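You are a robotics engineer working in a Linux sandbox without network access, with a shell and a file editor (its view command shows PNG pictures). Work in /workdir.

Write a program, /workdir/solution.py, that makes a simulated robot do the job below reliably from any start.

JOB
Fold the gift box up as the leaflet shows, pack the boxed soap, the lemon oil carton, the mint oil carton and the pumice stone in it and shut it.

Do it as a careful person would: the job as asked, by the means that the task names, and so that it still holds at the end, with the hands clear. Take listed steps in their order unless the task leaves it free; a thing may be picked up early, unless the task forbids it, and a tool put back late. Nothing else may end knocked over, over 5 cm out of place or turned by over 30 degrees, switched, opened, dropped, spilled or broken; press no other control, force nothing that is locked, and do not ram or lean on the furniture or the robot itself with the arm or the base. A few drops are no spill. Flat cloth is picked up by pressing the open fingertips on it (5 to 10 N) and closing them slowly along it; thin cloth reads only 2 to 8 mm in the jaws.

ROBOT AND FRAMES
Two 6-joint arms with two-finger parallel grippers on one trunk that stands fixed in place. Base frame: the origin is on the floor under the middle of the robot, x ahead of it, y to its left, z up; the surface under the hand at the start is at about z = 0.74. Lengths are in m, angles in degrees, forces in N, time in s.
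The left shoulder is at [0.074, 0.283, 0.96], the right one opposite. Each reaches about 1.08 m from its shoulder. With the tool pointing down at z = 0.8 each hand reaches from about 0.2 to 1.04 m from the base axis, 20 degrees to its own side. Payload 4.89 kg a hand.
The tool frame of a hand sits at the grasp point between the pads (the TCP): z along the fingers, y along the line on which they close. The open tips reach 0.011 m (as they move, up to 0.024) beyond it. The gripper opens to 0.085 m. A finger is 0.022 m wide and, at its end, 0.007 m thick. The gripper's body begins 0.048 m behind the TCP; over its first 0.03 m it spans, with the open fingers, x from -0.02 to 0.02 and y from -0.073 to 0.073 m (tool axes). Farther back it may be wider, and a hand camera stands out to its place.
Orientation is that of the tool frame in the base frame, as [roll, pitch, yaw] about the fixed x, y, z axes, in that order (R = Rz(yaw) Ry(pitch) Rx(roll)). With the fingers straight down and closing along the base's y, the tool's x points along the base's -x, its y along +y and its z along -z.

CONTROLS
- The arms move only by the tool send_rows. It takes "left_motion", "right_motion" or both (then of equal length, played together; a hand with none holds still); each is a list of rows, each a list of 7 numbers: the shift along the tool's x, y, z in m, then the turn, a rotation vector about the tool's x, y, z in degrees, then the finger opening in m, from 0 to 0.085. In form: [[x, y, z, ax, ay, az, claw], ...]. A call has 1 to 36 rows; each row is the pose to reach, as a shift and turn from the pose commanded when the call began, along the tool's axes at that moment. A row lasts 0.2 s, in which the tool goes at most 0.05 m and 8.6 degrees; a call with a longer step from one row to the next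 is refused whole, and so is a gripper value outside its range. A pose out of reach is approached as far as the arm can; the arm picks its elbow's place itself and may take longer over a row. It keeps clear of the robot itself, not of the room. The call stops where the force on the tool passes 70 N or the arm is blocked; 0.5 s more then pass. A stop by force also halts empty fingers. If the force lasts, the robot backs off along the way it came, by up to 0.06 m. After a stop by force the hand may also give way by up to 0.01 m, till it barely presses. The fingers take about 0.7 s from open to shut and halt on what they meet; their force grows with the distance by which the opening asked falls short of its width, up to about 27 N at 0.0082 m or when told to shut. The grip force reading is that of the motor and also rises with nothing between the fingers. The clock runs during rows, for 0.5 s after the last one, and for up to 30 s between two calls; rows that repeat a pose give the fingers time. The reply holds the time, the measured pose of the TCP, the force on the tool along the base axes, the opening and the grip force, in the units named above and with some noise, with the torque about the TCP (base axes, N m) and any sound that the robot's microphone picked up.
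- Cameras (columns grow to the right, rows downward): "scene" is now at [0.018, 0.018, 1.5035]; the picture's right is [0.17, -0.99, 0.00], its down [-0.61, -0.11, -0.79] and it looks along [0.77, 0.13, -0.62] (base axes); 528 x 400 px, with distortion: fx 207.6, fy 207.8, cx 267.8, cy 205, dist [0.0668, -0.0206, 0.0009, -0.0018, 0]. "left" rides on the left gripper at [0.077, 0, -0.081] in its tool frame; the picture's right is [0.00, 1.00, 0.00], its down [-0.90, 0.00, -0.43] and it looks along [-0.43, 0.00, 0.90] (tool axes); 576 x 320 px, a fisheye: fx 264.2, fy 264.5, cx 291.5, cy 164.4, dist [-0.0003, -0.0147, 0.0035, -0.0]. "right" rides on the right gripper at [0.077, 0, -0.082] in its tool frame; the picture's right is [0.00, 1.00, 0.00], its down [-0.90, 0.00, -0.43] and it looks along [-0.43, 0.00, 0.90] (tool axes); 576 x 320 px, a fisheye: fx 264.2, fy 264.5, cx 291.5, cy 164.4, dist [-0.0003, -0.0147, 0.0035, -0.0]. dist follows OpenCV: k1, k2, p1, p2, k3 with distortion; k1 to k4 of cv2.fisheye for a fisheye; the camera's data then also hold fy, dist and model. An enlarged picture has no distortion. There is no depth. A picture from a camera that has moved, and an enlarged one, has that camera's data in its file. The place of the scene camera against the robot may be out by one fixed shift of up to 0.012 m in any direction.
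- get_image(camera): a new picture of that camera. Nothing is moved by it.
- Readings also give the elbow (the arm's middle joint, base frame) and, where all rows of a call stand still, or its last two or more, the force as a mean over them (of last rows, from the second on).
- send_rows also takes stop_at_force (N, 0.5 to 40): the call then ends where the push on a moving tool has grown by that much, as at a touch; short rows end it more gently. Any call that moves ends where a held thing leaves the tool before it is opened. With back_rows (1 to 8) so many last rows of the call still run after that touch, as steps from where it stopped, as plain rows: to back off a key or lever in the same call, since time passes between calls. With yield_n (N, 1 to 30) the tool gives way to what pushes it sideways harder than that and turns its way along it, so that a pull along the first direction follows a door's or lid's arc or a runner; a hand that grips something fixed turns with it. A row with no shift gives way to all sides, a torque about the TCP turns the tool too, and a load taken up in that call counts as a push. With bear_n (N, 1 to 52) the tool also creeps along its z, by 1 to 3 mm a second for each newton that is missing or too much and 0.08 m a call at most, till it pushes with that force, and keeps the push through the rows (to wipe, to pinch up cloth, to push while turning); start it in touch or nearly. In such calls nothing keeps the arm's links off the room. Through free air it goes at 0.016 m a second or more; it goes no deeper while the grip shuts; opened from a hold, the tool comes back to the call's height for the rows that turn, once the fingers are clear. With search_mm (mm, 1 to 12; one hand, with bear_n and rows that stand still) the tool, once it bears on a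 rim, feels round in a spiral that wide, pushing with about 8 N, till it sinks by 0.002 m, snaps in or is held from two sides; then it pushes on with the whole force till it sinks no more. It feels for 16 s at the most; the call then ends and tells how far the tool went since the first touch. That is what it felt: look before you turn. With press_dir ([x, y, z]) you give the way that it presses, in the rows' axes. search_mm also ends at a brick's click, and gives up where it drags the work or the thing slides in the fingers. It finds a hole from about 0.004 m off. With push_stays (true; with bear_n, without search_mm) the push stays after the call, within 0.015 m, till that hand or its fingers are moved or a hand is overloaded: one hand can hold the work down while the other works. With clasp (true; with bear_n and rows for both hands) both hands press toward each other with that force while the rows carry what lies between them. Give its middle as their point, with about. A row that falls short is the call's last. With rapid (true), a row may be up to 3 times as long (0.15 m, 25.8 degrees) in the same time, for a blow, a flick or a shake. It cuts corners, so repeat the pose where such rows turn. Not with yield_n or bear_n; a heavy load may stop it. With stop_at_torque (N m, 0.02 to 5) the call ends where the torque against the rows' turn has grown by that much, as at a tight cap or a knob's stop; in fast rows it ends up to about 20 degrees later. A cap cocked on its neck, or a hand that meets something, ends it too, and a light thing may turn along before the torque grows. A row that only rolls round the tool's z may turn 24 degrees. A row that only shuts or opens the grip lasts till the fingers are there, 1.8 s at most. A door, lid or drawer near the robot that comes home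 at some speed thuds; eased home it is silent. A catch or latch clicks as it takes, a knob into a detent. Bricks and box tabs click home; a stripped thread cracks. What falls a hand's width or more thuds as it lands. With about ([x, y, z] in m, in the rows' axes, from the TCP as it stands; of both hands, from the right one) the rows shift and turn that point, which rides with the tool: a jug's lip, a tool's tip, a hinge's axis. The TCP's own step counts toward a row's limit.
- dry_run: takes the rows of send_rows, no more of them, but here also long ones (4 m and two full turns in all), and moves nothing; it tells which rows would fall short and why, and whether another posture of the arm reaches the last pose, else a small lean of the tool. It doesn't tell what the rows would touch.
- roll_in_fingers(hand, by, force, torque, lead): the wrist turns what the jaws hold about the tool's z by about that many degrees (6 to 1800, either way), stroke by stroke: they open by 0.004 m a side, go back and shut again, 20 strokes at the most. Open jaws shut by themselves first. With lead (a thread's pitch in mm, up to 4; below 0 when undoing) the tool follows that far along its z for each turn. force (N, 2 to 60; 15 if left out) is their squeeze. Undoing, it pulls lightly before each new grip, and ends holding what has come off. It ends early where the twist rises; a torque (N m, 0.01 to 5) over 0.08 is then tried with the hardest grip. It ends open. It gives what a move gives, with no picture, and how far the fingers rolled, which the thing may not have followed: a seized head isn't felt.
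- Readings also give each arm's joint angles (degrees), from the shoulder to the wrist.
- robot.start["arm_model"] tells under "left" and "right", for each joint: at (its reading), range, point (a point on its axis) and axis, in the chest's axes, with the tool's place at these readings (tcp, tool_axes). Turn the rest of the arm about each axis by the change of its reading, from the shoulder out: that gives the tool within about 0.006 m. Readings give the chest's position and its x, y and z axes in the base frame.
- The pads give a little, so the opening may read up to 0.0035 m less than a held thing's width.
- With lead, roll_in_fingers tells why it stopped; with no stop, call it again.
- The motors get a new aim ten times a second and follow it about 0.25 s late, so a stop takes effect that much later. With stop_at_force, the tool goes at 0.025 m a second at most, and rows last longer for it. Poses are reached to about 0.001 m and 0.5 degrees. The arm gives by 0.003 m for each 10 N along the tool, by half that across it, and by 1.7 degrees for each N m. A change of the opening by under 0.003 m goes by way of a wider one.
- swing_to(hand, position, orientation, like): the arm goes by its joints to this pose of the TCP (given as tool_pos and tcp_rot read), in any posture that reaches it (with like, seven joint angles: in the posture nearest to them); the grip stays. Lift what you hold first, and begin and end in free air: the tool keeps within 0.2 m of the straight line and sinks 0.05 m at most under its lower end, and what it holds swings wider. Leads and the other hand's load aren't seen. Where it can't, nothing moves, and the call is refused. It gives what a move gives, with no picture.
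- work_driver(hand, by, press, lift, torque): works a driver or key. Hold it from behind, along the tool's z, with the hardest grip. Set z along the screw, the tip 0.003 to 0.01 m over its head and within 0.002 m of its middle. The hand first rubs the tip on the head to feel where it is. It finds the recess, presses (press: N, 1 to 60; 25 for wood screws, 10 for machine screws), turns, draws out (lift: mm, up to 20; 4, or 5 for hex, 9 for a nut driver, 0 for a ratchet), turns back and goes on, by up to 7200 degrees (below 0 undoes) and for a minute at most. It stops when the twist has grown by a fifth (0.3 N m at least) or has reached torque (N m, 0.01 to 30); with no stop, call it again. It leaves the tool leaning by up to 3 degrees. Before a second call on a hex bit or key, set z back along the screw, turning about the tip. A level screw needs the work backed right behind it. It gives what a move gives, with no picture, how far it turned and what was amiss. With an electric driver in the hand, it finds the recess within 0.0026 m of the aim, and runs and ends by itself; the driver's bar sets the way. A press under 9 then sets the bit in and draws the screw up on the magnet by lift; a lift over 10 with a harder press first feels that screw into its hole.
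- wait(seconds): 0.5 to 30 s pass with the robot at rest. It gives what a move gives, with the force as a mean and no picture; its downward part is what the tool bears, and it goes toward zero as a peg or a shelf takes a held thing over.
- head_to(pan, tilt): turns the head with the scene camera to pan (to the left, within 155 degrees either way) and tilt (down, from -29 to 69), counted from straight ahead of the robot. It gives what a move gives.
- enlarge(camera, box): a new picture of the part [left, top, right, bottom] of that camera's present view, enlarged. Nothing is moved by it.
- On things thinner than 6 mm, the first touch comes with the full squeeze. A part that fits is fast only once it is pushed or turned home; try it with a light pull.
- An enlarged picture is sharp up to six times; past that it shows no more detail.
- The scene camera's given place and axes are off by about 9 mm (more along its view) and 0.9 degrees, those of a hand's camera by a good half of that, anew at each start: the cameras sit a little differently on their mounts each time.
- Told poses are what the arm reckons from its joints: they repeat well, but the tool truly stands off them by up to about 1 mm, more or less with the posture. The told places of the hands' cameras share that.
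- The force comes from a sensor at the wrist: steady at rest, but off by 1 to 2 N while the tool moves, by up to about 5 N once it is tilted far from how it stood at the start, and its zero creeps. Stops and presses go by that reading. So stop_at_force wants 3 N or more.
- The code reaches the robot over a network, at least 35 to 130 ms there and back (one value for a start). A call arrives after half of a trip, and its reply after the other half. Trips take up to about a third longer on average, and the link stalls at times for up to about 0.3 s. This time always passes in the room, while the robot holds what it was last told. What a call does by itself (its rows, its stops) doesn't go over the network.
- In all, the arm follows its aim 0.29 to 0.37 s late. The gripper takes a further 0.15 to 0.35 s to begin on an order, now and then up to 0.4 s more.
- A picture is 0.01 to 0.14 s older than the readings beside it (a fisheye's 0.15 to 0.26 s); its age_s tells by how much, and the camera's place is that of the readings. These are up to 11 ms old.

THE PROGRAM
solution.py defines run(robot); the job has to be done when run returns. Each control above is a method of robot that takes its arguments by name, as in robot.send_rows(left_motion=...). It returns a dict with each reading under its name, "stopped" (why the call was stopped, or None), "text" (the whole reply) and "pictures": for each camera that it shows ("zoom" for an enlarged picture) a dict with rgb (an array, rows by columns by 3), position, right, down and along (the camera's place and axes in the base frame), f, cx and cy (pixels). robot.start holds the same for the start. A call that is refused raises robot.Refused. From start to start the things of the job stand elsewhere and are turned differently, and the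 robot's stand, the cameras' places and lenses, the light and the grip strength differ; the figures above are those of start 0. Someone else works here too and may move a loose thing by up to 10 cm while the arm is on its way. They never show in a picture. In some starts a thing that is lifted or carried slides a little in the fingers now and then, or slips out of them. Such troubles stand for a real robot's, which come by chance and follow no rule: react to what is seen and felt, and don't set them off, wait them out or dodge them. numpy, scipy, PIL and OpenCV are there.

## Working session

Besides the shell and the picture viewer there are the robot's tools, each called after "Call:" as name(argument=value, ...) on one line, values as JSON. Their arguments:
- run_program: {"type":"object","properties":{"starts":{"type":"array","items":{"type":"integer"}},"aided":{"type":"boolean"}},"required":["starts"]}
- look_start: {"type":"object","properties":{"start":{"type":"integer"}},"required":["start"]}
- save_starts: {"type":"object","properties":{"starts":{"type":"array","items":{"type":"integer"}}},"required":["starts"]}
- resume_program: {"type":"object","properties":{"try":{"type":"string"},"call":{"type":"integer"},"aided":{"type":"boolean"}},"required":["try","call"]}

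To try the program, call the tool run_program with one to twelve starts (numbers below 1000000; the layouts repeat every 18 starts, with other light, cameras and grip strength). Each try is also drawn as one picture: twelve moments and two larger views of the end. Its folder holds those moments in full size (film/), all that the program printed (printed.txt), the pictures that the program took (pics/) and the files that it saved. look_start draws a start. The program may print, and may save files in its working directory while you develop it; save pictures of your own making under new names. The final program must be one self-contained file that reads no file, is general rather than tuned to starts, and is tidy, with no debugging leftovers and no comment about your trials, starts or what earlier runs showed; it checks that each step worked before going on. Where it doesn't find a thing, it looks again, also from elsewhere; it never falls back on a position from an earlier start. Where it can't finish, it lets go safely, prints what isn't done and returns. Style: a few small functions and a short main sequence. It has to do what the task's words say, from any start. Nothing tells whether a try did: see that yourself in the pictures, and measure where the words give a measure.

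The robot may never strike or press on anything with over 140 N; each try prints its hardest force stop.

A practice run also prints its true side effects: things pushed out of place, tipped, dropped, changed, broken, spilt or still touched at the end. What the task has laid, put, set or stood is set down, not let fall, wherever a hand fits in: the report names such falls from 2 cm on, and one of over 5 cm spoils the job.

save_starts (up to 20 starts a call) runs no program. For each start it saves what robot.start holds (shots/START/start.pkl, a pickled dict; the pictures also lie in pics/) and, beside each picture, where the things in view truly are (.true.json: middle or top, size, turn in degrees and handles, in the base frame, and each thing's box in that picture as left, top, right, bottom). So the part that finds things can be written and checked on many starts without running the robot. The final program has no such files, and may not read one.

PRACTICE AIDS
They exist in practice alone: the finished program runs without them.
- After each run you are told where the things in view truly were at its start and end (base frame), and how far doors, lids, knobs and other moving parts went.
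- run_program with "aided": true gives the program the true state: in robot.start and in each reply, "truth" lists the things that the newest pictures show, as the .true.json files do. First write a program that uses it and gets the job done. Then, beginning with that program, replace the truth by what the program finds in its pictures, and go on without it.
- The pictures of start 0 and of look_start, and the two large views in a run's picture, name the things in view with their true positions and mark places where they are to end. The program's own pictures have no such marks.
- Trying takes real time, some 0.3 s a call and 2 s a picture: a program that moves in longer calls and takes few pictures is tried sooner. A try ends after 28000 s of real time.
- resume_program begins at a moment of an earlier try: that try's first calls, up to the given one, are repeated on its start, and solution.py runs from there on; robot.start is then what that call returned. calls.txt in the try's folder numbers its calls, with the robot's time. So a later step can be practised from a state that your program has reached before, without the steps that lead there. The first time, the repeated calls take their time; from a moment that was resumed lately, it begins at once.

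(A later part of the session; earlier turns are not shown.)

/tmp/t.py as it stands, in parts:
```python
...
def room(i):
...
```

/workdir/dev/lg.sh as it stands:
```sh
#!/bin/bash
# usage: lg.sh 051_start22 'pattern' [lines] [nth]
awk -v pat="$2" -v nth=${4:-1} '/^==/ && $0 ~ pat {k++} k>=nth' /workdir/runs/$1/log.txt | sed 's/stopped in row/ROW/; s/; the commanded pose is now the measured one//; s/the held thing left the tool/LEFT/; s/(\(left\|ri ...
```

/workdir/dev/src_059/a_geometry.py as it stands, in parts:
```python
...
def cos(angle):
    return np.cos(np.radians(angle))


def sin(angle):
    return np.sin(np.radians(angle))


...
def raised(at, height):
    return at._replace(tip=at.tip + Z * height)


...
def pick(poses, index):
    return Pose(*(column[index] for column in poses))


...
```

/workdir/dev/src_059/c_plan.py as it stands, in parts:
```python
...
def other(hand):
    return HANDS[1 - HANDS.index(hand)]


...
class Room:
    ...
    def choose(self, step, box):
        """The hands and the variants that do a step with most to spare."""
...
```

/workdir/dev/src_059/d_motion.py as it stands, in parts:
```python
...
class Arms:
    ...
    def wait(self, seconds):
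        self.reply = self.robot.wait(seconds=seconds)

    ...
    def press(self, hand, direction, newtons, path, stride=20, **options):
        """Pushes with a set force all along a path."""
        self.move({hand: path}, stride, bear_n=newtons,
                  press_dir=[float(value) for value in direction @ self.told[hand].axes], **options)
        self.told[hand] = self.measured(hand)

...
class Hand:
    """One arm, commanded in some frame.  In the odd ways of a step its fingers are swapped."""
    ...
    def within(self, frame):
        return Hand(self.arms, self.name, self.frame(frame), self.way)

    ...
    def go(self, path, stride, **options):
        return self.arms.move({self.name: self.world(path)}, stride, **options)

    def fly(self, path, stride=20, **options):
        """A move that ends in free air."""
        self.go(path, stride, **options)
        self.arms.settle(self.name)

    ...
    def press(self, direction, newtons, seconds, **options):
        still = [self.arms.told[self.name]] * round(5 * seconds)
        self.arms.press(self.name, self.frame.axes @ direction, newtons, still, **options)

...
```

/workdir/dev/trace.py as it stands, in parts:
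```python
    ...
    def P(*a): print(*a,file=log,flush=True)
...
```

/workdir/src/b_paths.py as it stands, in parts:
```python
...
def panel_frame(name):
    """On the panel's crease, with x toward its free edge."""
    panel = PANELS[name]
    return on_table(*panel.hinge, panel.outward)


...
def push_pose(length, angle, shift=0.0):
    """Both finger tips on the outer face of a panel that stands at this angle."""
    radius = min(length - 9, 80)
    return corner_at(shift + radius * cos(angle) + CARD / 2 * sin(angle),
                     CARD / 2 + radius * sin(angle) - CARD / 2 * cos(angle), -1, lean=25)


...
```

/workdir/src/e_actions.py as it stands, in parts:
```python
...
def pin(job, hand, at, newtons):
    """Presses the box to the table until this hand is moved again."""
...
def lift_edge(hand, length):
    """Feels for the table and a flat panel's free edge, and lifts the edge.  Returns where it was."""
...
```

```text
truly, at the start (base frame, m): gift box middle [0.773, 0.242, 0.741], turned 26.0 degrees; boxed soap middle [0.951, -0.167, 0.762], turned -170.0 degrees; gift box inside top [0.772, 0.244, 0.743], turned 26.0 degrees; lemon oil carton middle [0.938, -0.053, 0.764], turned -90.0 degrees; mint oil carton middle [0.844, -0.063, 0.764], turned -79.0 degrees; pumice stone middle [0.842, -0.179, 0.76], turned -94.0 degrees; gift box left lid wing middle [0.599, 0.362, 0.741], turned to 0.0 degrees (shut 90.0, open 0.0); gift box left back ear middle [0.631, 0.275, 0.741], turned to 0.0 degrees (shut 90.0, open 0.0); gift box lid middle [0.693, 0.405, 0.741], turned to 0.0 degrees (shut 90.0, open 0.0); gift box back wall middle [0.732, 0.326, 0.741], turned to -0.0 degrees (shut 90.0, open 0.0); gift box lid flap middle [0.656, 0.48, 0.741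], turned to 0.0 degrees (shut 90.0, open 0.0); gift box left side middle [0.672, 0.192, 0.741], turned to 0.0 degrees (shut 90.0, open 0.0); goods board middle [0.895, -0.113, 0.744], turned -174.0 degrees; gift box right lid wing middle [0.785, 0.453, 0.741], turned to 0.0 degrees (shut 90.0, open 0.0); gift box right back ear middle [0.834, 0.375, 0.741], turned to 0.0 degrees (shut 90.0, open 0.0); gift box left front ear middle [0.714, 0.107, 0.741], turned to -0.0 degrees (shut 90.0, open 0.0)
truly, at the end (base frame, m): gift box middle [0.687, 0.222, 0.741], turned -1.0 degrees; boxed soap middle [0.951, -0.167, 0.762], turned -170.0 degrees; gift box inside top [0.687, 0.224, 0.743], turned -1.0 degrees; lemon oil carton middle [0.938, -0.053, 0.764], turned -90.0 degrees; mint oil carton middle [0.844, -0.063, 0.764], turned -79.0 degrees; pumice stone middle [0.842, -0.179, 0.76], turned -94.0 degrees; gift box left lid wing middle [0.587, 0.408, 0.742], turned to 0.0 degrees (shut 90.0, open 0.0); goods board middle [0.895, -0.113, 0.744], turned -174.0 degrees; gift box inner wall middle [0.686, 0.133, 0.802], turned to 0.7 degrees (shut 90.0, open 0.0); gift box left back ear middle [0.619, 0.294, 0.765], turned to 85.1 degrees (shut 90.0, open 0.0); gift box wall top middle [0.686, 0.126, 0.779], turned to 55.3 degrees (shut 90.0, open 0.0); gift box lid flap middle [0.691, 0.487, 0.742], turned to -0.0 degrees (shut 90.0, open 0.0); gift box lid middle [0.69, 0.404, 0.742], turned to -0.1 degrees (shut 90.0, open 0.0); gift box right front ear middle [0.753, 0.15, 0.766], turned to 84.0 degrees (shut 90.0, open 0.0); gift box front wall middle [0.686, 0.138, 0.759], turned to 52.3 degrees (shut 90.0, open 0.0); gift box left side middle [0.594, 0.224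, 0.763], turned to 84.8 degrees (shut 90.0, open 0.0)
truly, parts that move: gift box left lid wing turns from 90 (shut) to 0 (open) degrees: 0 at the start, 0 to 0 on the way, 0 at the end; gift box left back ear turns from 90 (shut) to 0 (open) degrees: 0 at the start, -28.4 to 147.5 on the way, 85.1 at the end; gift box lid turns from 90 (shut) to 0 (open) degrees: 0 at the start, -0.1 to 0.1 on the way, -0.1 at the end; gift box back wall turns from 90 (shut) to 0 (open) degrees: -0 at the start, -0.1 to 2.3 on the way, 0.1 at the end; gift box lid flap turns from 90 (shut) to 0 (open) degrees: 0 at the start, 0 to 0 on the way, -0 at the end; gift box left side turns from 90 (shut) to 0 (open) degrees: 0 at the start, 0 to 146.9 on the way, 84.8 at the end; gift box right lid wing turns from 90 (shut) to 0 (open) degrees: 0 at the start, 0 to 0.1 on the way, 0 at the end; gift box right back ear turns from 90 (shut) to 0 (open) degrees: 0 at the start, -24.7 to 143.2 on the way, 79.9 at the end
roll the inner wall in: the inner wall stuck
roll the inner wall in: the inner wall stuck
roll the inner wall in: the inner wall stuck
last: roll the inner wall in real 1232

start 37: the program ran to its end; ended at 575 s after 234 calls; force stops 0; side effects: none; picture: runs/060_start37/film.png
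truly, at the start (base frame, m): gift box middle [0.77, 0.253, 0.741], turned -104.0 degrees; boxed soap middle [0.772, -0.075, 0.762], turned -4.0 degrees; gift box inside top [0.772, 0.252, 0.743], turned -104.0 degrees; lemon oil carton middle [0.757, -0.189, 0.764], turned 76.0 degrees; mint oil carton middle [0.851, -0.201, 0.764], turned 87.0 degrees; pumice stone middle [0.881, -0.089, 0.76], turned 72.0 degrees; gift box inner wall middle [0.632, 0.287, 0.741], turned to 0.0 degrees (shut 90.0, open 0.0); gift box wall top middle [0.656, 0.281, 0.741], turned to -0.0 degrees (shut 90.0, open 0.0); gift box right front ear middle [0.651, 0.166, 0.741], turned to -0.0 degrees (shut 90.0, open 0.0); gift box front wall middle [0.68, 0.275, 0.741], turned to -0.0 degrees (shut 90.0, open 0.0); gift box right side middle [0.744, 0.143, 0.741], turned to 0.0 degrees (shut 90.0, open 0.0); gift box left front ear middle [0.705, 0.385, 0.741], turned to -0.0 degrees (shut 90.0, open 0.0); goods board middle [0.814, -0.141, 0.744], turned -8.0 degrees; gift box left side middle [0.797, 0.363, 0.741], turned to 0.0 degrees (shut 90.0, open 0.0); gift box right back ear middle [0.834, 0.121, 0.741], turned to 0.0 degrees (shut 90.0, open 0.0); gift box back wall middle [0.861, 0.23, 0.741], turned to -0.0 degrees (shut 90.0, open 0.0)
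truly, at the end (base frame, m): gift box middle [0.687, 0.123, 0.741], turned -75.0 degrees; boxed soap middle [0.772, -0.075, 0.762], turned -4.0 degrees; gift box inside top [0.689, 0.123, 0.743], turned -75.0 degrees; lemon oil carton middle [0.757, -0.189, 0.764], turned 76.0 degrees; mint oil carton middle [0.851, -0.201, 0.764], turned 87.0 degrees; pumice stone middle [0.881, -0.089, 0.76], turned 72.0 degrees; goods board middle [0.814, -0.141, 0.744], turned -8.0 degrees; gift box left side middle [0.664, 0.212, 0.763], turned to 88.8 degrees (shut 90.0, open 0.0); gift box right side middle [0.711, 0.034, 0.763], turned to 88.8 degrees (shut 90.0, open 0.0); gift box wall top middle [0.621, 0.105, 0.785], turned to 84.4 degrees (shut 90.0, open 0.0); gift box left back ear middle [0.738, 0.207, 0.763], turned to 84.1 degrees (shut 90.0, open 0.0); gift box front wall middle [0.618, 0.104, 0.763], turned to 89.3 degrees (shut 90.0, open 0.0); gift box inner wall middle [0.625, 0.106, 0.764], turned to 94.6 degrees (shut 90.0, open 0.0); gift box right back ear middle [0.773, 0.076, 0.763], turned to 85.3 degrees (shut 90.0, open 0.0); gift box left lid wing middle [0.838, 0.27, 0.742], turned to 0.0 degrees (shut 90.0, open 0.0)
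truly, parts that move: gift box inner wall turns from 90 (shut) to 0 (open) degrees: 0 at the start, -0.6 to 108.3 on the way, 94.6 at the end; gift box wall top turns from 90 (shut) to 0 (open) degrees: -0 at the start, -0.2 to 98.1 on the way, 84.4 at the end; gift box right front ear turns from 90 (shut) to 0 (open) degrees: -0 at the start, -27.9 to 146.2 on the way, 89.5 at the end; gift box front wall turns from 90 (shut) to 0 (open) degrees: -0 at the start, -0 to 92.3 on the way, 89.3 at the end; gift box right side turns from 90 (shut) to 0 (open) degrees: 0 at the start, -0.1 to 146.7 on the way, 88.8 at the end; gift box left front ear turns from 90 (shut) to 0 (open) degrees: -0 at the start, -20.4 to 147.7 on the way, 89.5 at the end; gift box left side turns from 90 (shut) to 0 (open) degrees: 0 at the start, 0 to 143.5 on the way, 88.8 at the end; gift box right back ear turns from 90 (shut) to 0 (open) degrees: 0 at the start, -27.9 to 146.3 on the way, 85.3 at the end
last: roll the inner wall in real 982

start 38: the program ran to its end; ended at 511 s after 181 calls; force stops 0; side effects: none; picture: runs/060_start38/film.png
truly, at the start (base frame, m): gift box middle [0.789, 0.129, 0.741], turned 40.0 degrees; boxed soap middle [0.781, -0.24, 0.762], turned 92.0 degrees; gift box inside top [0.788, 0.13, 0.743], turned 40.0 degrees; lemon oil carton middle [0.896, -0.244, 0.764], turned 172.0 degrees; mint oil carton middle [0.899, -0.149, 0.764], turned -177.0 degrees; pumice stone middle [0.785, -0.13, 0.76], turned 168.0 degrees; gift box left lid wing middle [0.592, 0.204, 0.741], turned to 0.0 degrees (shut 90.0, open 0.0); gift box left back ear middle [0.643, 0.127, 0.741], turned to 0.0 degrees (shut 90.0, open 0.0);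 goods board middle [0.843, -0.192, 0.744], turned 88.0 degrees; gift box lid middle [0.673, 0.268, 0.741], turned to -0.0 degrees (shut 90.0, open 0.0); gift box lid flap middle [0.619, 0.332, 0.741], turned to 0.0 degrees (shut 90.0, open 0.0); gift box back wall middle [0.729, 0.2, 0.741], turned to -0.0 degrees (shut 90.0, open 0.0); gift box left side middle [0.702, 0.056, 0.741], turned to 0.0 degrees (shut 90.0, open 0.0); gift box left front ear middle [0.763, -0.017, 0.741], turned to -0.0 degrees (shut 90.0, open 0.0); gift box right lid wing middle [0.75, 0.336, 0.741], turned to 0.0 degrees (shut 90.0, open 0.0); gift box right back ear middle [0.816, 0.272, 0.741], turned to 0.0 degrees (shut 90.0, open 0.0)
truly, at the end (base frame, m): gift box middle [0.66, 0.202, 0.741], turned -1.0 degrees; boxed soap middle [0.781, -0.24, 0.762], turned 92.0 degrees; gift box inside top [0.66, 0.204, 0.743], turned -1.0 degrees; lemon oil carton middle [0.896, -0.244, 0.764], turned 172.0 degrees; mint oil carton middle [0.899, -0.149, 0.764], turned -177.0 degrees; pumice stone middle [0.785, -0.13, 0.76], turned 168.0 degrees; gift box left lid wing middle [0.561, 0.388, 0.742], turned to -0.0 degrees (shut 90.0, open 0.0); goods board middle [0.843, -0.192, 0.744], turned 88.0 degrees; gift box left back ear middle [0.594, 0.274, 0.763], turned to 84.5 degrees (shut 90.0, open 0.0); gift box lid flap middle [0.665, 0.467, 0.742], turned to -0.0 degrees (shut 90.0, open 0.0); gift box wall top middle [0.659, 0.133, 0.785], turned to 85.1 degrees (shut 90.0, open 0.0); gift box lid middle [0.664, 0.383, 0.742], turned to 0.0 degrees (shut 90.0, open 0.0); gift box front wall middle [0.659, 0.13, 0.763], turned to 89.3 degrees (shut 90.0, open 0.0); gift box inner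 wall middle [0.659, 0.137, 0.764], turned to 93.9 degrees (shut 90.0, open 0.0); gift box left side middle [0.569, 0.204, 0.763], turned to 88.9 degrees (shut 90.0, open 0.0); gift box back wall middle [0.662, 0.295, 0.741], turned to 0.0 degrees (shut 90.0, open 0.0)
truly, parts that move: gift box left lid wing turns from 90 (shut) to 0 (open) degrees: 0 at the start, 0 to 0 on the way, -0 at the end; gift box left back ear turns from 90 (shut) to 0 (open) degrees: 0 at the start, -27.9 to 146 on the way, 84.5 at the end; gift box lid turns from 90 (shut) to 0 (open) degrees: -0 at the start, -0.1 to 0.1 on the way, 0 at the end; gift box lid flap turns from 90 (shut) to 0 (open) degrees: 0 at the start, 0 to 0 on the way, -0 at the end; gift box back wall turns from 90 (shut) to 0 (open) degrees: -0 at the start, -0 to 2.3 on the way, 0 at the end; gift box left side turns from 90 (shut) to 0 (open) degrees: 0 at the start, 0 to 146.6 on the way, 88.9 at the end; gift box left front ear turns from 90 (shut) to 0 (open) degrees: -0 at the start, -27.9 to 149.2 on the way, 89.5 at the end; gift box right lid wing turns from 90 (shut) to 0 (open) degrees: 0 at the start, 0 to 0 on the way, 0 at the end
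survey: the blank is not in sight
survey: the blank is not in sight
survey: the blank is not in sight
last: roll the inner wall in real 930
```

```bash
cd /workdir; for s in 34 35 39 50 53 28 49 21 31 36 37 38; do echo "#### $s"; dev/lg.sh 060_start$s 'roll the inner' 16 | grep -v '^  conf' | tail -n +8 | sed 's/ls=/s/; s/ rs=/ /' | cut -c1-130 | head -8; done
```

```text
#### 34
#220 586s n13 r 0.8 -62.4 56.4 w41.6 F 0.3 -0.2 3.9   fro=92 rim=46 inn=13 s81 81 box 2.7 0.4 0.0
#221 591s n21 r 0.9 -51.3 47.9 w21.6 F -3.2 -2.0 18.6   fro=91 rim=79 inn=9 s87 87 box 2.7 0.4 0.0
#222 593s n5 r 0.6 -51.2 48.9 w20.8 F -0.0 -1.4 3.2 ROW 5 : LEFT  fro=91 rim=77 inn=8 s88 88 box 2.7 0.4 0.0
#223 594s n2 r 0.7 -51.2 45.0 w20.8 F -0.4 0.7 5.3   fro=91 rim=84 inn=9 s88 88 box 2.7 0.4 0.0
#224 597s n10 r -0.1 -61.7 35.7 w44.9 F 0.5 0.3 2.2   fro=91 rim=90 inn=8 s89 89 box 2.7 0.4 0.0
#225 600s n22 r 0.5 -55.5 29.0 w35.6 F -1.6 -3.3 0.8 ROW 12 : LEFT  fro=88 rim=98 inn=25 s90 90 box 2.7 0.4 0.0
#226 603s n11 r 0.4 -60.2 13.4 w24.8 F 1.2 2.5 -0.1 ROW 11 : LEFT  fro=89 rim=97 inn=56 s90 90 box 2.7 1.4 0.0
#227 604s n1 r 0.3 -61.1 12.0 w24.4 F 0.1 2.9 2.7   fro=89 rim=98 inn=58 s90 90 box 2.7 1.4 0.0
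#### 35
#146 428s n13 r 0.2 -62.5 56.2 w41.8 F 0.3 -2.0 5.2   fro=93 rim=49 inn=13 s82 80 box 2.1 -2.1 0.0
#147 433s n21 r 0.1 -51.1 51.1 w21.1 F -4.5 -1.9 25.0   fro=92 rim=63 inn=17 s84 84 box 2.1 -2.1 0.0
#148 436s n5 r 0.1 -51.9 48.5 w20.8 F 1.0 -1.8 8.0   fro=91 rim=68 inn=13 s84 84 box 2.0 -1.1 0.0
#149 438s n10 r -0.0 -61.0 39.5 w47.7 F 1.6 1.8 6.3   fro=82 rim=73 inn=14 s84 84 box 2.0 -1.1 0.0
#150 444s n22 r 2.3 -63.2 21.5 w34.4 F 2.4 -7.4 17.4   fro=90 rim=76 inn=13 s86 86 box 3.0 -0.1 0.0
#151 446s n4 r 2.3 -63.3 19.5 w34.4 F 3.2 -5.9 15.5   fro=90 rim=76 inn=13 s86 86 box 3.0 -0.1 0.0
#152 447s n4 r 2.1 -64.4 19.3 w34.4 F 6.2 -1.1 9.5   fro=88 rim=77 inn=13 s86 86 box 2.0 -0.1 0.0
#153 449s n4 r 1.4 -64.6 19.4 w34.4 F 4.6 0.8 3.6   fro=88 rim=78 inn=13 s86 86 box 2.0 -0.1 0.0
#### 39
#157 414s n13 r 0.4 -61.7 57.7 w42.8 F 0.2 -1.3 4.7   fro=92 rim=43 inn=13 s81 83 box -0.7 -2.0 0.0
#158 419s n21 r 0.3 -51.1 50.8 w23.5 F 2.3 -4.2 24.3   fro=92 rim=65 inn=11 s83 83 box -0.7 -2.0 0.0
#159 421s n5 r 0.4 -50.4 48.8 w22.4 F -0.8 0.9 8.9   fro=91 rim=67 inn=10 s84 84 box -0.7 -2.0 0.0
#160 424s n10 r 0.9 -61.0 38.8 w48.3 F -0.5 1.3 5.4   fro=80 rim=74 inn=10 s84 84 box -0.7 -2.0 0.0
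#161 429s n22 r -0.0 -61.1 16.9 w42.2 F -0.6 -0.8 9.1   fro=89 rim=78 inn=8 s86 86 box -0.5 -1.1 0.0
#162 431s n4 r -0.1 -61.6 14.8 w42.2 F -1.3 0.7 6.4   fro=88 rim=78 inn=8 s86 86 box -0.5 -1.1 0.0
#163 432s n4 r -0.1 -63.8 16.3 w41.1 F -1.4 0.7 3.5   fro=86 rim=79 inn=7 s86 86 box -0.5 -1.1 0.0
#164 434s n4 r 0.1 -65.5 19.2 w40.1 F -1.5 0.6 3.3   fro=84 rim=79 inn=7 s86 86 box -0.5 -1.1 0.0
#### 50
#146 425s n13 r 0.3 -62.3 56.7 w42.4 F -1.7 -2.8 4.6   fro=92 rim=46 inn=13 s82 82 box 2.3 -1.4 0.0
#147 429s n21 r 0.1 -51.3 49.4 w22.4 F -5.2 -3.0 22.5   fro=91 rim=70 inn=13 s85 85 box 3.3 -1.4 0.0
#148 431s n5 r 0.1 -50.9 49.5 w22.0 F -0.0 -0.1 5.4 ROW 5 : LEFT  fro=91 rim=71 inn=8 s87 87 box 3.3 -1.4 0.0
#149 432s n2 r 0.2 -51.0 47.3 w22.0 F -1.6 0.9 6.7   fro=90 rim=76 inn=8 s87 87 box 3.3 -1.4 0.0
#150 435s n10 r 0.3 -62.1 37.3 w47.1 F 1.0 -0.6 5.4   fro=87 rim=86 inn=9 s88 88 box 3.3 -1.4 0.0
#151 440s n22 r 1.2 -59.7 20.1 w35.2 F -1.1 2.4 16.8   fro=90 rim=99 inn=56 s91 91 box 3.3 -1.4 0.0
#152 441s n4 r 1.2 -59.9 18.1 w35.2 F -0.6 3.0 15.0   fro=90 rim=99 inn=56 s91 91 box 3.3 -1.4 0.0
#153 443s n4 r 0.9 -64.6 18.9 w19.9 F -1.2 1.7 12.8   fro=89 rim=97 inn=60 s91 91 box 3.3 -1.4 0.0
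#### 53
#146 424s n13 r 0.7 -62.4 56.0 w42.5 F -0.2 -1.0 5.3   fro=92 rim=48 inn=13 s82 82 box 0.4 -2.1 0.0
#147 429s n21 r 0.7 -51.1 50.0 w22.1 F -3.5 -2.3 21.9   fro=91 rim=68 inn=14 s84 84 box 0.4 -2.1 0.0
#148 431s n5 r 1.0 -51.3 47.4 w21.1 F -0.2 -0.2 5.5   fro=91 rim=73 inn=11 s86 86 box 0.4 -2.1 0.0
#149 433s n10 r 0.6 -61.3 38.9 w46.3 F -0.1 0.8 4.8   fro=89 rim=81 inn=10 s87 87 box 0.4 -2.1 0.0
#150 439s n22 r 1.5 -63.0 17.7 w23.5 F -1.2 -1.0 1.0 ROW 22 : LEFT  fro=91 rim=98 inn=54 s91 91 box 0.4 -2.1 0.0
#151 440s n2 r 1.5 -62.2 14.0 w25.2 F 1.3 -2.3 7.8   fro=90 rim=98 inn=53 s90 90 box 0.4 -2.1 0.0
#152 442s n4 r 1.4 -64.5 13.8 w21.1 F 1.7 -4.5 5.8   fro=89 rim=94 inn=64 s90 90 box 0.4 -2.1 0.0
#153 443s n4 r 1.3 -64.8 13.7 w20.4 F 3.5 -1.7 -0.8   fro=89 rim=92 inn=68 s89 89 box 0.4 -1.1 0.0
#### 28
#145 393s n13 l -0.6 -62.5 56.0 w41.9 F -0.3 -1.6 6.2   fro=93 rim=44 inn=13 s79 81 box -0.0 1.6 0.0
#146 398s n21 l -0.4 -50.1 49.5 w22.1 F -1.0 -2.9 25.2   fro=92 rim=67 inn=10 s83 84 box -0.0 1.6 0.0
#147 399s n5 l -0.3 -51.1 47.5 w21.5 F 0.5 0.6 6.0   fro=90 rim=71 inn=9 s84 84 box -0.0 1.6 0.0
#148 402s n10 l -0.3 -61.2 39.3 w46.9 F -0.3 0.6 6.1   fro=82 rim=75 inn=8 s85 85 box -0.0 1.6 0.0
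#149 404s n22 l -0.4 -57.0 38.0 w36.3 F -0.2 -5.0 4.7 ROW 10 : LEFT  fro=91 rim=73 inn=7 s86 86 box -0.0 1.6 0.0
#150 409s n14 l -0.5 -61.1 19.6 w34.0 F -0.7 -7.2 22.7   fro=90 rim=83 inn=7 s88 88 box -0.0 2.6 0.0
#151 410s n4 l -0.5 -61.4 18.6 w34.0 F -0.5 -4.0 18.2   fro=89 rim=83 inn=6 s88 88 box -0.0 2.6 0.0
#152 411s n4 l -0.2 -62.5 18.3 w34.0 F 0.0 -0.0 11.2   fro=88 rim=85 inn=6 s88 88 box -0.0 2.6 0.0
#### 49
#150 412s n13 r 0.3 -61.5 56.7 w41.3 F 0.4 -1.5 4.2   fro=92 rim=47 inn=13 s81 81 box -0.7 -0.2 0.0
#151 417s n21 r 0.5 -51.1 48.3 w21.5 F 1.8 -3.2 19.5   fro=91 rim=80 inn=8 s87 87 box -0.4 0.7 0.0
#152 418s n5 r 0.4 -51.7 46.7 w20.8 F -0.2 -0.2 4.1   fro=91 rim=82 inn=8 s88 88 box -0.4 0.7 0.0
#153 421s n10 r 0.6 -62.5 38.9 w44.6 F -0.9 -0.4 3.8   fro=91 rim=85 inn=9 s88 89 box -0.4 0.7 0.0
#154 426s n22 r 0.3 -60.1 15.5 w23.8 F -2.1 2.4 5.1   fro=91 rim=98 inn=56 s91 91 box -0.4 0.7 0.0
#155 428s n4 r 0.3 -61.9 13.7 w20.8 F 0.0 0.2 3.4   fro=88 rim=92 inn=68 s89 89 box -0.4 0.7 0.0
#156 430s n4 r 0.6 -63.1 13.9 w18.5 F -2.0 3.3 -0.9   fro=88 rim=84 inn=80 s89 89 box -0.4 0.7 0.0
#157 431s n4 r 0.4 -66.9 15.4 w9.2 F -1.3 1.4 -3.8   fro=90 rim=71 inn=109 s88 88 box -0.1 1.7 0.0
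#### 21
#157 417s n13 r -0.0 -62.2 56.3 w41.5 F 0.3 -0.6 5.1   fro=92 rim=47 inn=13 s82 83 box -1.7 -2.6 0.0
#158 422s n21 r -0.3 -51.6 50.1 w22.1 F -0.4 -1.8 22.0   fro=91 rim=65 inn=14 s84 84 box -1.7 -2.6 0.0
#159 424s n5 r -0.3 -51.2 48.1 w21.6 F -1.1 0.5 6.1   fro=91 rim=69 inn=11 s85 85 box -1.7 -2.6 0.0
#160 426s n10 r -0.2 -61.9 39.5 w46.8 F -1.5 0.8 5.5   fro=84 rim=79 inn=10 s86 86 box -1.7 -2.6 0.0
#161 432s n22 r 0.4 -62.9 13.8 w24.8 F 0.3 -1.8 2.6 ROW 22 : LEFT  fro=89 rim=96 inn=58 s90 90 box -2.1 -1.2 0.0
#162 433s n1 r 0.4 -62.4 11.7 w25.2 F 2.6 -5.5 5.8   fro=90 rim=96 inn=57 s90 90 box -2.1 -1.2 0.0
#163 434s n4 r 0.1 -64.0 12.3 w21.1 F 2.0 -9.5 4.5   fro=90 rim=90 inn=70 s89 89 box -2.1 -1.2 0.0
#164 436s n4 r 0.2 -65.2 12.1 w18.0 F 0.3 -4.7 -0.9   fro=89 rim=80 inn=86 s88 88 box -2.1 -1.2 0.0
#### 31
#149 420s n13 r 0.0 -62.7 55.6 w41.6 F 0.5 -2.4 3.4   fro=93 rim=50 inn=13 s81 81 box 0.3 -2.2 0.0
#150 426s n21 r -0.1 -50.5 49.1 w20.9 F 1.8 -2.3 19.5   fro=92 rim=66 inn=22 s84 84 box 0.3 -2.2 0.0
#151 427s n5 r 0.2 -51.6 49.5 w20.0 F 0.0 -0.5 5.2 ROW 5 : LEFT  fro=91 rim=69 inn=19 s85 85 box 0.3 -2.2 0.0
#152 428s n2 r 0.1 -50.6 46.3 w20.4 F 0.0 -0.2 7.1   fro=91 rim=70 inn=22 s86 86 box 0.3 -2.2 0.0
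#153 431s n10 r -0.1 -61.9 37.1 w44.4 F -1.8 -0.4 5.0   fro=91 rim=76 inn=22 s87 87 box 0.5 -1.2 0.0
#154 437s n22 r -0.0 -61.0 11.2 w25.2 F -0.1 1.8 0.2 ROW 22 : LEFT  fro=89 rim=97 inn=58 s90 90 box -0.4 -0.9 0.0
#155 438s n1 r -0.2 -61.8 9.1 w23.7 F -0.2 1.0 -0.8   fro=89 rim=97 inn=60 s90 90 box -0.4 -0.9 0.0
#156 440s n4 r -0.3 -64.0 10.2 w19.2 F 1.5 -1.7 -1.3   fro=89 rim=84 inn=80 s89 89 box -0.4 -0.9 1.0
#### 36
#157 493s n13 r 1.2 -61.7 56.2 w42.1 F 0.5 -1.5 4.5   fro=92 rim=47 inn=13 s81 82 box 2.1 -2.5 0.0
#158 498s n21 r 1.2 -51.0 51.6 w21.6 F -4.8 -3.7 26.4   fro=92 rim=65 inn=12 s83 83 box 2.1 -2.5 0.0
#159 500s n5 r 0.9 -50.2 49.2 w21.3 F -0.4 -0.1 9.4   fro=92 rim=67 inn=11 s84 84 box 2.1 -2.5 0.0
#160 504s n10 r 0.8 -61.4 38.8 w45.5 F 0.8 -0.4 4.2   fro=82 rim=76 inn=9 s85 85 box 2.1 -2.5 0.0
#161 509s n22 r 3.2 -64.1 24.8 w33.3 F 1.2 -10.5 23.7   fro=92 rim=76 inn=6 s84 85 box 2.1 -1.5 0.0
#162 510s n4 r 3.3 -64.3 22.7 w33.3 F 1.8 -8.0 20.9   fro=91 rim=76 inn=6 s84 85 box 2.1 -1.5 0.0
#163 512s n4 r 3.2 -64.9 22.6 w33.3 F 2.9 -5.4 15.3   fro=90 rim=77 inn=6 s84 85 box 2.1 -1.5 0.0
#164 514s n4 r 3.3 -65.6 22.5 w33.3 F 4.5 -2.1 9.9   fro=89 rim=78 inn=6 s84 85 box 2.1 -1.5 0.0
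#### 37
#217 533s n13 r -0.5 -62.7 55.1 w41.2 F 0.7 -1.4 4.4   fro=92 rim=49 inn=13 s81 82 box 1.4 -0.7 0.0
#218 538s n21 r -0.7 -52.0 47.2 w20.1 F 3.2 -2.8 20.7   fro=91 rim=81 inn=8 s88 88 box 1.4 -0.7 0.0
#219 540s n5 r -1.1 -52.9 45.6 w20.5 F -1.0 -0.6 4.0   fro=90 rim=84 inn=8 s88 88 box 1.4 -0.7 0.0
#220 543s n10 r -0.5 -62.4 36.7 w44.3 F -0.2 0.5 3.5   fro=90 rim=88 inn=8 s89 89 box 1.4 -0.7 0.0
#221 548s n22 r -1.3 -61.6 15.1 w23.2 F -1.2 1.0 9.3   fro=90 rim=98 inn=56 s91 91 box 1.6 0.2 0.0
#222 550s n4 r -0.9 -63.3 13.5 w20.8 F -2.1 -2.1 6.0   fro=88 rim=93 inn=66 s90 90 box 1.6 0.2 0.0
#223 552s n4 r -0.9 -63.9 13.5 w19.2 F -3.2 2.0 -0.3   fro=88 rim=88 inn=74 s89 89 box 1.6 0.2 0.0
#224 554s n4 r -0.7 -68.0 14.9 w9.3 F -1.1 -1.5 -2.2   fro=90 rim=72 inn=108 s88 88 box 1.6 0.2 0.0
#### 38
#159 460s n13 r 1.1 -62.0 55.9 w41.4 F 0.1 -1.2 4.4   fro=92 rim=49 inn=13 s83 82 box 1.2 -2.8 0.0
#160 465s n21 r 0.7 -51.3 49.2 w21.1 F -3.0 -3.4 21.8   fro=91 rim=70 inn=14 s85 85 box 1.2 -2.8 0.0
#161 468s n5 r 0.7 -51.3 47.5 w21.8 F 1.6 -1.1 4.3   fro=90 rim=76 inn=9 s86 86 box 1.2 -2.8 0.0
#162 471s n10 r 0.8 -61.9 38.9 w45.1 F -0.2 -0.1 5.1   fro=91 rim=82 inn=10 s88 88 box 1.2 -2.8 0.0
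#163 477s n22 r 1.4 -62.1 17.5 w25.5 F 1.3 -4.9 9.7   fro=91 rim=98 inn=51 s91 91 box 1.2 -2.8 0.0
#164 478s n4 r 1.3 -65.0 15.4 w20.7 F 1.7 -7.3 6.8   fro=89 rim=95 inn=62 s90 90 box 1.2 -1.8 0.0
#165 480s n4 r 1.2 -65.2 15.1 w20.4 F 3.5 -4.3 1.3   fro=89 rim=94 inn=64 s90 90 box 1.2 -1.8 0.0
#166 482s n4 r 1.0 -66.3 16.8 w18.1 F 3.9 -1.7 -2.5   fro=88 rim=85 inn=79 s89 89 box 1.2 -1.8 1.0
```

```bash
cd /workdir; for s in 34 35 39 28 36 37 31; do echo "#### $s"; grep -E '^==|look #' runs/060_start$s/log.txt | awk '/^==/{n=$7" "$8" "$9" "$10" "$11} /look/{s=""; for(i=1;i<=NF;i++) if($i~/^(ls|rs)=/) s=s" "$i; if(s!="") print n,s}' | head -12 | cut -c1-70; done; dev/lg.sh 060_start35 'fold the left side' 16;  dev/lg.sh 060_start35 'fold the right front ear' 14
```

```text
#### 34
fold the left side 30  ls=85/83
fold the right side 6  ls=85/83 rs=83/84
fold the right side 6  ls=85/84 rs=83/84
fold the right front ear  ls=85/83 rs=83/84
fold the right back ear  ls=85/83 rs=83/84
fold the left front ear  ls=85/82 rs=83/84
fold the left back ear  ls=85/83 rs=83/84
fold the front 13 right  ls=85/83 rs=83/82
roll the inner wall in  ls=92/89 rs=89/89
#### 35
fold the left side 30  ls=84/83
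fold the left side 30  ls=84/83
fold the right side 17  ls=84/83 rs=82/82
fold the right front ear  ls=84/83 rs=82/82
fold the right back ear  ls=84/83 rs=82/82
fold the left front ear  ls=84/82 rs=82/82
fold the left back ear  ls=84/83 rs=82/82
fold the front 9 right  ls=84/82 rs=82/81
roll the inner wall in  ls=85/83 rs=82/86
roll the inner wall in  ls=84/83 rs=81/81
roll the inner wall in  ls=85/83 rs=80/81
#### 39
fold the left side 30  ls=83/83
fold the left side 30  ls=83/83
fold the right side 16  ls=83/83 rs=83/84
fold the right front ear  ls=83/83 rs=83/83
fold the right back ear  ls=83/83 rs=83/83
fold the left front ear  ls=83/83 rs=83/83
fold the left back ear  ls=83/83 rs=83/83
fold the front 14 left  ls=83/82 rs=83/82
fold the front 14 left  ls=83/82 rs=83/84
roll the inner wall in  ls=84/83 rs=85/84
roll the inner wall in  ls=83/83 rs=85/84
roll the inner wall in  ls=83/83 rs=85/84
#### 28
fold the left side 29  ls=81/82
fold the left side 29  ls=81/82
fold the right side 16  ls=81/82 rs=83/84
fold the right front ear  ls=81/82 rs=83/84
fold the right back ear  ls=81/82 rs=83/83
fold the left front ear  ls=81/82 rs=83/83
fold the left back ear  ls=81/82 rs=83/83
fold the front 30 left  ls=81/80 rs=83/82
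roll the inner wall in  ls=83/82 rs=86/84
roll the inner wall in  ls=81/81 rs=87/83
roll the inner wall in  ls=89/89 rs=88/89
#### 36
fold the left side 30  ls=84/84
fold the left side 30  ls=84/84
fold the right side 15  ls=84/84 rs=83/84
fold the right front ear  ls=84/84 rs=83/84
fold the right back ear  ls=84/84 rs=83/84
fold the right back ear  ls=84/84 rs=83/84
fold the left front ear  ls=84/83 rs=83/84
fold the left back ear  ls=84/82 rs=83/84
fold the front 30 right  ls=84/82 rs=83/83
roll the inner wall in  ls=85/85 rs=84/87
roll the inner wall in  ls=85/85 rs=84/84
roll the inner wall in  ls=86/85 rs=84/84
#### 37
fold the left side 30  ls=83/83
fold the right side 30  ls=83/83 rs=84/84
fold the right front ear  ls=83/83 rs=84/83
fold the right front ear  ls=83/83 rs=84/84
fold the right back ear  ls=83/83 rs=84/84
fold the left front ear  ls=83/83 rs=84/84
fold the left back ear  ls=83/83 rs=84/84
fold the front 30 left  ls=83/82 rs=84/83
roll the inner wall in  ls=91/89 rs=87/89
#### 31
fold the left side 30  ls=83/84
fold the left side 30  ls=83/84
fold the right side 30  ls=83/84 rs=82/83
fold the right front ear  ls=83/84 rs=82/82
fold the right back ear  ls=83/84 rs=82/82
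fold the left front ear  ls=83/83 rs=82/82
fold the left back ear  ls=83/84 rs=82/82
fold the front 30 left  ls=83/82 rs=82/82
roll the inner wall in  ls=89/89 rs=89/89
== #11 real 47 cpu 5 fold the left side 30 right 0 -8.4 -4.9 to 30 lean 28
#12 32s n15 l 27.2 15.6 91.5 w0.0 F -0.6 -1.7 3.4   ls=0 box 1.1 -1.3 0.0
  confirmed err -1.6 0.7 -0.4
#14 36s n10 l -8.2 -4.2 14.0 w0.0 F 0.1 -3.0 3.6   ls=0 box 1.1 -1.3 0.0
#15 38s n5 l -8.2 -4.1 7.4 w0.0 F -1.9 -0.5 13.8   ls=0 box 1.1 -1.3 0.0
#16 42s n17 r -155.8 -0.8 86.8 w40.3 F 0.4 -0.1 0.1   ls=0 box 1.1 -1.3 0.0
#17 44s n4 r -156.0 -0.9 7.4 w40.3 F 0.4 0.0 0.4   ls=0 box 1.1 -1.3 0.0
#18 45s n4 r -156.1 -1.0 0.6 w40.3 F 0.0 -0.1 0.4 ROW 4 : the force on the tool changed by as much as was asked; the commanded pose now l  ls=0 box 1.1 -1.3 0.0
#19 46s n1 r -155.3 -0.6 1.0 w40.3 F 0.1 0.0 0.3   ls=0 box 1.1 -1.3 0.0
#20 49s n11 r -145.9 -0.3 1.9 w40.3 F 0.2 0.5 -0.1 ROW 9 : the force on the tool changed by as much as was asked; the commanded pose now l  ls=0 box 1.1 -1.3 0.0
#21 51s n10 r -142.5 0.2 5.3 w40.3 F -7.0 -0.7 0.8   ls=9 box 3.8 -2.6 0.0
#22 54s n11 r -118.4 -0.1 24.2 w40.3 F -6.0 0.3 -0.1   ls=55 box 4.7 -3.0 0.0
#23 58s n12 r -73.5 -0.0 21.0 w40.9 F -3.3 0.8 5.7   ls=136 box 4.7 -3.0 0.0
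#24 63s n25 r -70.0 0.2 17.4 w41.2 F -6.3 0.5 7.4   ls=145 box 4.7 -3.0 0.0
#25 66s n9 r -127.6 -0.7 73.9 w40.3 F -0.2 -0.2 -1.2   ls=83 box 4.7 -3.0 0.0
#26 70s n19 r -129.5 -287.9 259.3 w85.3 F -0.8 -0.5 -0.4   ls=83 box 4.7 -3.0 0.0
== #59 real 353 cpu 41 fold the right front ear 15 left 0 -26.8 -0.0 to 180 lean 42
#60 187s n29 r -86.4 -0.2 80.6 w0.0 F 0.5 0.5 -0.4    box 1.3 -1.9 0.0
  confirmed err -1.3 1.9 -0.7
#63 191s n10 r -27.3 0.2 15.8 w0.0 F 0.4 0.7 -0.5   rfe=-1 box 1.3 -1.9 0.0
#64 192s n5 r -26.4 0.1 10.3 w0.0 F -1.4 -2.5 13.9   rfe=-1 box 1.3 -0.9 0.0
#65 200s n34 l 133.1 -107.3 86.6 w0.0 F 0.4 -0.3 2.6   rfe=-1 box 1.3 -0.9 0.0
#66 202s n4 l 125.5 -107.6 11.5 w0.0 F 0.6 0.4 1.9   rfe=-1 box 1.3 -0.9 0.0
#67 205s n15 l 60.4 -90.2 13.8 w0.0 F 1.3 -0.4 0.8   rfe=77 box 1.3 -0.9 0.0
#68 210s n19 l 84.7 -50.6 15.0 w23.9 F 0.5 -0.5 0.0   rfe=146 box 1.3 -0.9 0.0
#70 218s n13 l 80.6 -89.9 72.8 w47.7 F -0.1 0.6 0.0   rfe=84 box 1.3 -0.9 0.0
#71 225s n35 l -208.9 238.4 260.9 w84.9 F -0.2 -0.0 0.8   rfe=84 box 1.3 -0.9 0.0
#72 232s n30 r 70.6 -307.9 244.6 w85.3 F -0.5 -0.2 0.0   rfe=84 box -4.7 -2.0 1.0
  look #75 at 651.3 222.7 -1.1 err -0.7 1.7 -0.1 fit 0.96 ls=84/83 rs=82/82 rfe=84/84
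== #75 real 458 cpu 43 fold the right back ear 9 left 0 4.9 8.4 to -120 lean 28
```

```bash
cd /workdir; cat dev/resume.py; diff <(sed -n '/^def roll_paths/,/^def uncurl/p' dev/src_051/b_paths.py) <(sed -n '/^def roll_paths/,/^def uncurl/p' src/b_paths.py); sed -n '/^def pinch_walls/,/^def raise_back/p' dev/src_051/e_actions.py
cat > dev/x_side.py <<'EOF'
WIDTHS={'left':85,'right':85}
def experiment(job,steps):
    step=steps[0]; choice=job.room.choose(step,job.box)
    job.arms.robot  # proxy
    JOBS[1:]=[step._replace(result={'left side':0,'left front ear':0,'left back ear':0})]
    hand=Hand(job.arms,choice.hand,job.box,choice.lead); helper=Hand(job.arms,other(choice.hand),job.box)
    pin(job,helper,pick(step.helpers,(choice.helper,0)),22)
    hand=hand.within(panel_frame('left side')); length=43.3; top=143
    shift=lift_edge(hand,length)-length
    first=62
    for newtons,secs in ((11,5),(11,14),(15,7),(15,14),(20,7),(26,7)):
        P('### ',newtons,secs)
        hand.go([push_pose(length, angle, shift) for angle in (*np.arange(first, top, 8), top)], 12)
        hand.press(np.array([-sin(top), 0, cos(top)]), newtons, min(secs,7))
        if secs>7: job.arms.wait(secs-7)
        hand.fly([push_pose(length, angle, shift) for angle in (135, 120, 105, 90, 75, 60)])
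        hand.go([push_pose(length, 60, shift)]*10,10)
    hand.fly([raised(push_pose(length + 12, 55), 45)])
    job.arms.wait(20); hand.fly([raised(push_pose(length + 12, 55), 46)])
BOXLOG=1
EOF
dev/res.sh runs/060_start35/011_state.pkl dev/x_side.py
```

```text
def restore(robot):
    import pickle, base64, zlib
    S=pickle.loads(zlib.decompress(base64.b64decode(STATE)))
    first=robot.wait(seconds=0.5); first['pictures']={'scene':S['wide'][0]}
    robot.start=first
    job=Job(robot); e=job.eyes
    e.errors,e.gains=S['errors'],S['gains']
    e.wide=View('scene',S['wide'][0],e.errors['scene'],e.gains['scene'],S['wide'][1])
    job.room=Room(*S['room']); job.box=on_table(*S['box']); job.shape=S['shape']
    job.goods={n:Frame(*g) for n,g in S['goods'].items()}
    for h in HANDS:
        job.arms.told[h]=job.arms.told[h]._replace(width=globals().get('WIDTHS',S['widths'])[h]); job.arms.told[h]=job.arms.measured(h)
    job.note_things(); JOBS.append(job)
    steps=list_steps(job); names=[s.name for s in steps]
    return job,steps[names.index(globals().get('RENAME',{}).get(S['step'],S['step'])):]
def run(robot):
    job,steps=restore(robot)
    if 'experiment' in globals():
        JOBS[1:]=[steps[0]]
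        return experiment(job,steps)
    try:
        while steps:
            job.do_next(steps); steps.pop(0)
        print("The box is done")
    except (Trouble, robot.Refused) as trouble: print(f"Stopped: {trouble}")
7,8c7,8
<             for angle in (15, 30, 45, 60, 70, 80)]
<     lower = [roll_pose(*at) for at in ((-39, 44, 8, 41), (-37, 38, 4, 41), (-36, 32, 0, 41), (-37, 26, 0, 37),
---
>             for angle in (15, 30, 45, 60, 70)]
>     lower = [roll_pose(*at) for at in ((-39, 42, 8, 41), (-37, 38, 4, 41), (-36, 32, 0, 41), (-37, 26, 0, 37),
10a11,17
> 
> 
> def rim_path():
>     """The outer finger gets over the rim and presses it flat; the inner one keeps it so while the outer one leaves."""
>     stays = ((2, -42, 56, 0, 41), (4, -42, 55, 0, 20.4), (8, -42, 36, 0, 20.4),
>              (3, -42, 43, -6, 20.4), (4, -43, 43, -6, 44), (1, -41, 41, 8, 44))
>     return [roll_pose(*at) for rows, *at in stays for _ in range(rows)]
def pinch_walls(hand):
    """Squeezes the inner wall to the front wall, lifting so that its tabs clear the floor."""
    for y, z in [(-63, 11), (-64.5, 14), (-66, 17), (-67, 20), (-68, 23)] * 3:
        hand.go([pose((0, y, z), down(0))] * 4, 4)
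        if hand.arms.width(hand.name) < 11:
            return True
    return False


def is_locked(job):
    return job.arms.heard.count("click") >= 2


def stroke_down(job, hand):
    """With the walls pinched, drags the inner one down, so that its tabs enter their slots."""
    for stroke in range(2):
        if stroke:
            hand.grip(17)
            hand.go([pose((0, -66, 22), down(0), 17)], 8)
            hand.grip(3.4)
        hand.go([opened(hand.local(job.arms.told[hand.name]), 3.4)] * 2, 4)
        hand.touch(pose((0, -67.5, -1), down(0), 3.4), 2, 40)
        if is_locked(job):
            return


def roll_in(job, hand, _):
    """Rolls the inner wall over the ears and presses its tabs home."""
    approach, rise, over, lower = roll_paths()
    if job.shape["rim"] > 20:
        approach, rise, over = uncurl_paths()
    hand.travel(approach[0])
    hand.fly(approach[1:])
    hand.go(rise, 8)
    hand.go(over + [at for at in lower for _ in range(2)], 4)
    if not pinch_walls(hand):
        hand.grip(30)
        hand.fly(uncurl_paths()[2][::-1] + uncurl_paths()[1][::-1], 8)
        raise Trouble("the inner wall stuck")
    stroke_down(job, hand)
    hand.grip(30)
    over_rim = pose((0, -68, 52), down(0))
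    hand.fly([opened(raised(over_rim, 15), 30)] + [raised(over_rim, 15)] * 4 + [over_rim])
    hand.press(-Z, 20, 3)
    hand.fly([raised(over_rim, 50)])


def raise_back(job, hand, _):
1867 solution.py
```

Call:
resume_program(try="060_start35", call=11, aided=true)

```text
start 35: the program ran to its end; ended at 184 s after 43 calls; force stops 0; side effects: bath box is still touched; picture: runs/061_start35/film.png
truly, at the start (base frame, m): gift box middle [0.741, 0.317, 0.741], turned 26.0 degrees; boxed soap middle [0.869, -0.082, 0.762], turned -106.0 degrees; gift box inside top [0.74, 0.318, 0.743], turned 26.0 degrees; lemon oil carton middle [0.76, -0.043, 0.764], turned -26.0 degrees; mint oil carton middle [0.728, -0.132, 0.764], turned -15.0 degrees; pumice stone middle [0.831, -0.185, 0.76], turned -30.0 degrees; gift box left side middle [0.639, 0.267, 0.741], turned to 0.0 degrees (shut 90.0, open 0.0); gift box left back ear middle [0.599, 0.351, 0.741], turned to 0.0 degrees (shut 90.0, open 0.0); gift box left front ear middle [0.681, 0.181, 0.741], turned to -0.0 degrees (shut 90.0, open 0.0); gift box back wall middle [0.7, 0.4, 0.741], turned to -0.0 degrees (shut 90.0, open 0.0); gift box left lid wing middle [0.568, 0.437, 0.741], turned to 0.0 degrees (shut 90.0, open 0.0); gift box front wall middle [0.782, 0.233, 0.741], turned to -0.0 degrees (shut 90.0, open 0.0); gift box lid middle [0.662, 0.48, 0.741], turned to -0.0 degrees (shut 90.0, open 0.0); gift box wall top middle [0.793, 0.21, 0.741], turned to -0.0 degrees (shut 90.0, open 0.0); gift box inner wall middle [0.803, 0.188, 0.741], turned to 0.0 degrees (shut 90.0, open 0.0); gift box right side middle [0.843, 0.366, 0.741], turned to 0.0 degrees (shut 90.0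, open 0.0)
truly, at the end (base frame, m): gift box middle [0.745, 0.319, 0.741], turned 26.0 degrees; boxed soap middle [0.869, -0.082, 0.762], turned -106.0 degrees; gift box inside top [0.744, 0.32, 0.743], turned 26.0 degrees; lemon oil carton middle [0.76, -0.043, 0.764], turned -26.0 degrees; mint oil carton middle [0.728, -0.132, 0.764], turned -15.0 degrees; pumice stone middle [0.831, -0.185, 0.76], turned -30.0 degrees; gift box left side middle [0.664, 0.28, 0.763], turned to 94.5 degrees (shut 90.0, open 0.0); gift box back wall middle [0.705, 0.403, 0.741], turned to 0.1 degrees (shut 90.0, open 0.0); gift box front wall middle [0.785, 0.234, 0.742], turned to 0.0 degrees (shut 90.0, open 0.0); gift box right side middle [0.847, 0.367, 0.742], turned to 0.1 degrees (shut 90.0, open 0.0); gift box left back ear middle [0.613, 0.352, 0.764], turned to -39.7 degrees (shut 90.0, open 0.0); gift box wall top middle [0.796, 0.212, 0.742], turned to -0.0 degrees (shut 90.0, open 0.0); gift box left front ear middle [0.687, 0.192, 0.764], turned to -39.6 degrees (shut 90.0, open 0.0); gift box inner wall middle [0.807, 0.19, 0.742], turned to -0.0 degrees (shut 90.0, open 0.0); gift box right back ear middle [0.807, 0.451, 0.742], turned to 0.1 degrees (shut 90.0, open 0.0); gift box right front ear middle [0.888, 0.281, 0.742], turned to -0.0 degrees (shut 90.0, open 0.0)
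truly, parts that move: gift box left side turns from 90 (shut) to 0 (open) degrees: 0 at the start, 0 to 158.2 on the way, 94.5 at the end; gift box left back ear turns from 90 (shut) to 0 (open) degrees: 0 at the start, -70.7 to 0.1 on the way, -39.7 at the end; gift box left front ear turns from 90 (shut) to 0 (open) degrees: -0 at the start, -70.7 to -0 on the way, -39.6 at the end; gift box back wall turns from 90 (shut) to 0 (open) degrees: -0 at the start, -0 to 0.2 on the way, 0.1 at the end; gift box left lid wing turns from 90 (shut) to 0 (open) degrees: 0 at the start, 0 to 0 on the way, 0 at the end; gift box front wall turns from 90 (shut) to 0 (open) degrees: -0 at the start, -0 to -0 on the way, 0 at the end; gift box lid turns from 90 (shut) to 0 (open) degrees: -0 at the start, -0 to -0 on the way, -0 at the end; gift box wall top turns from 90 (shut) to 0 (open) degrees: -0 at the start, -0 to -0 on the way, -0 at the end
last: None real 344
```

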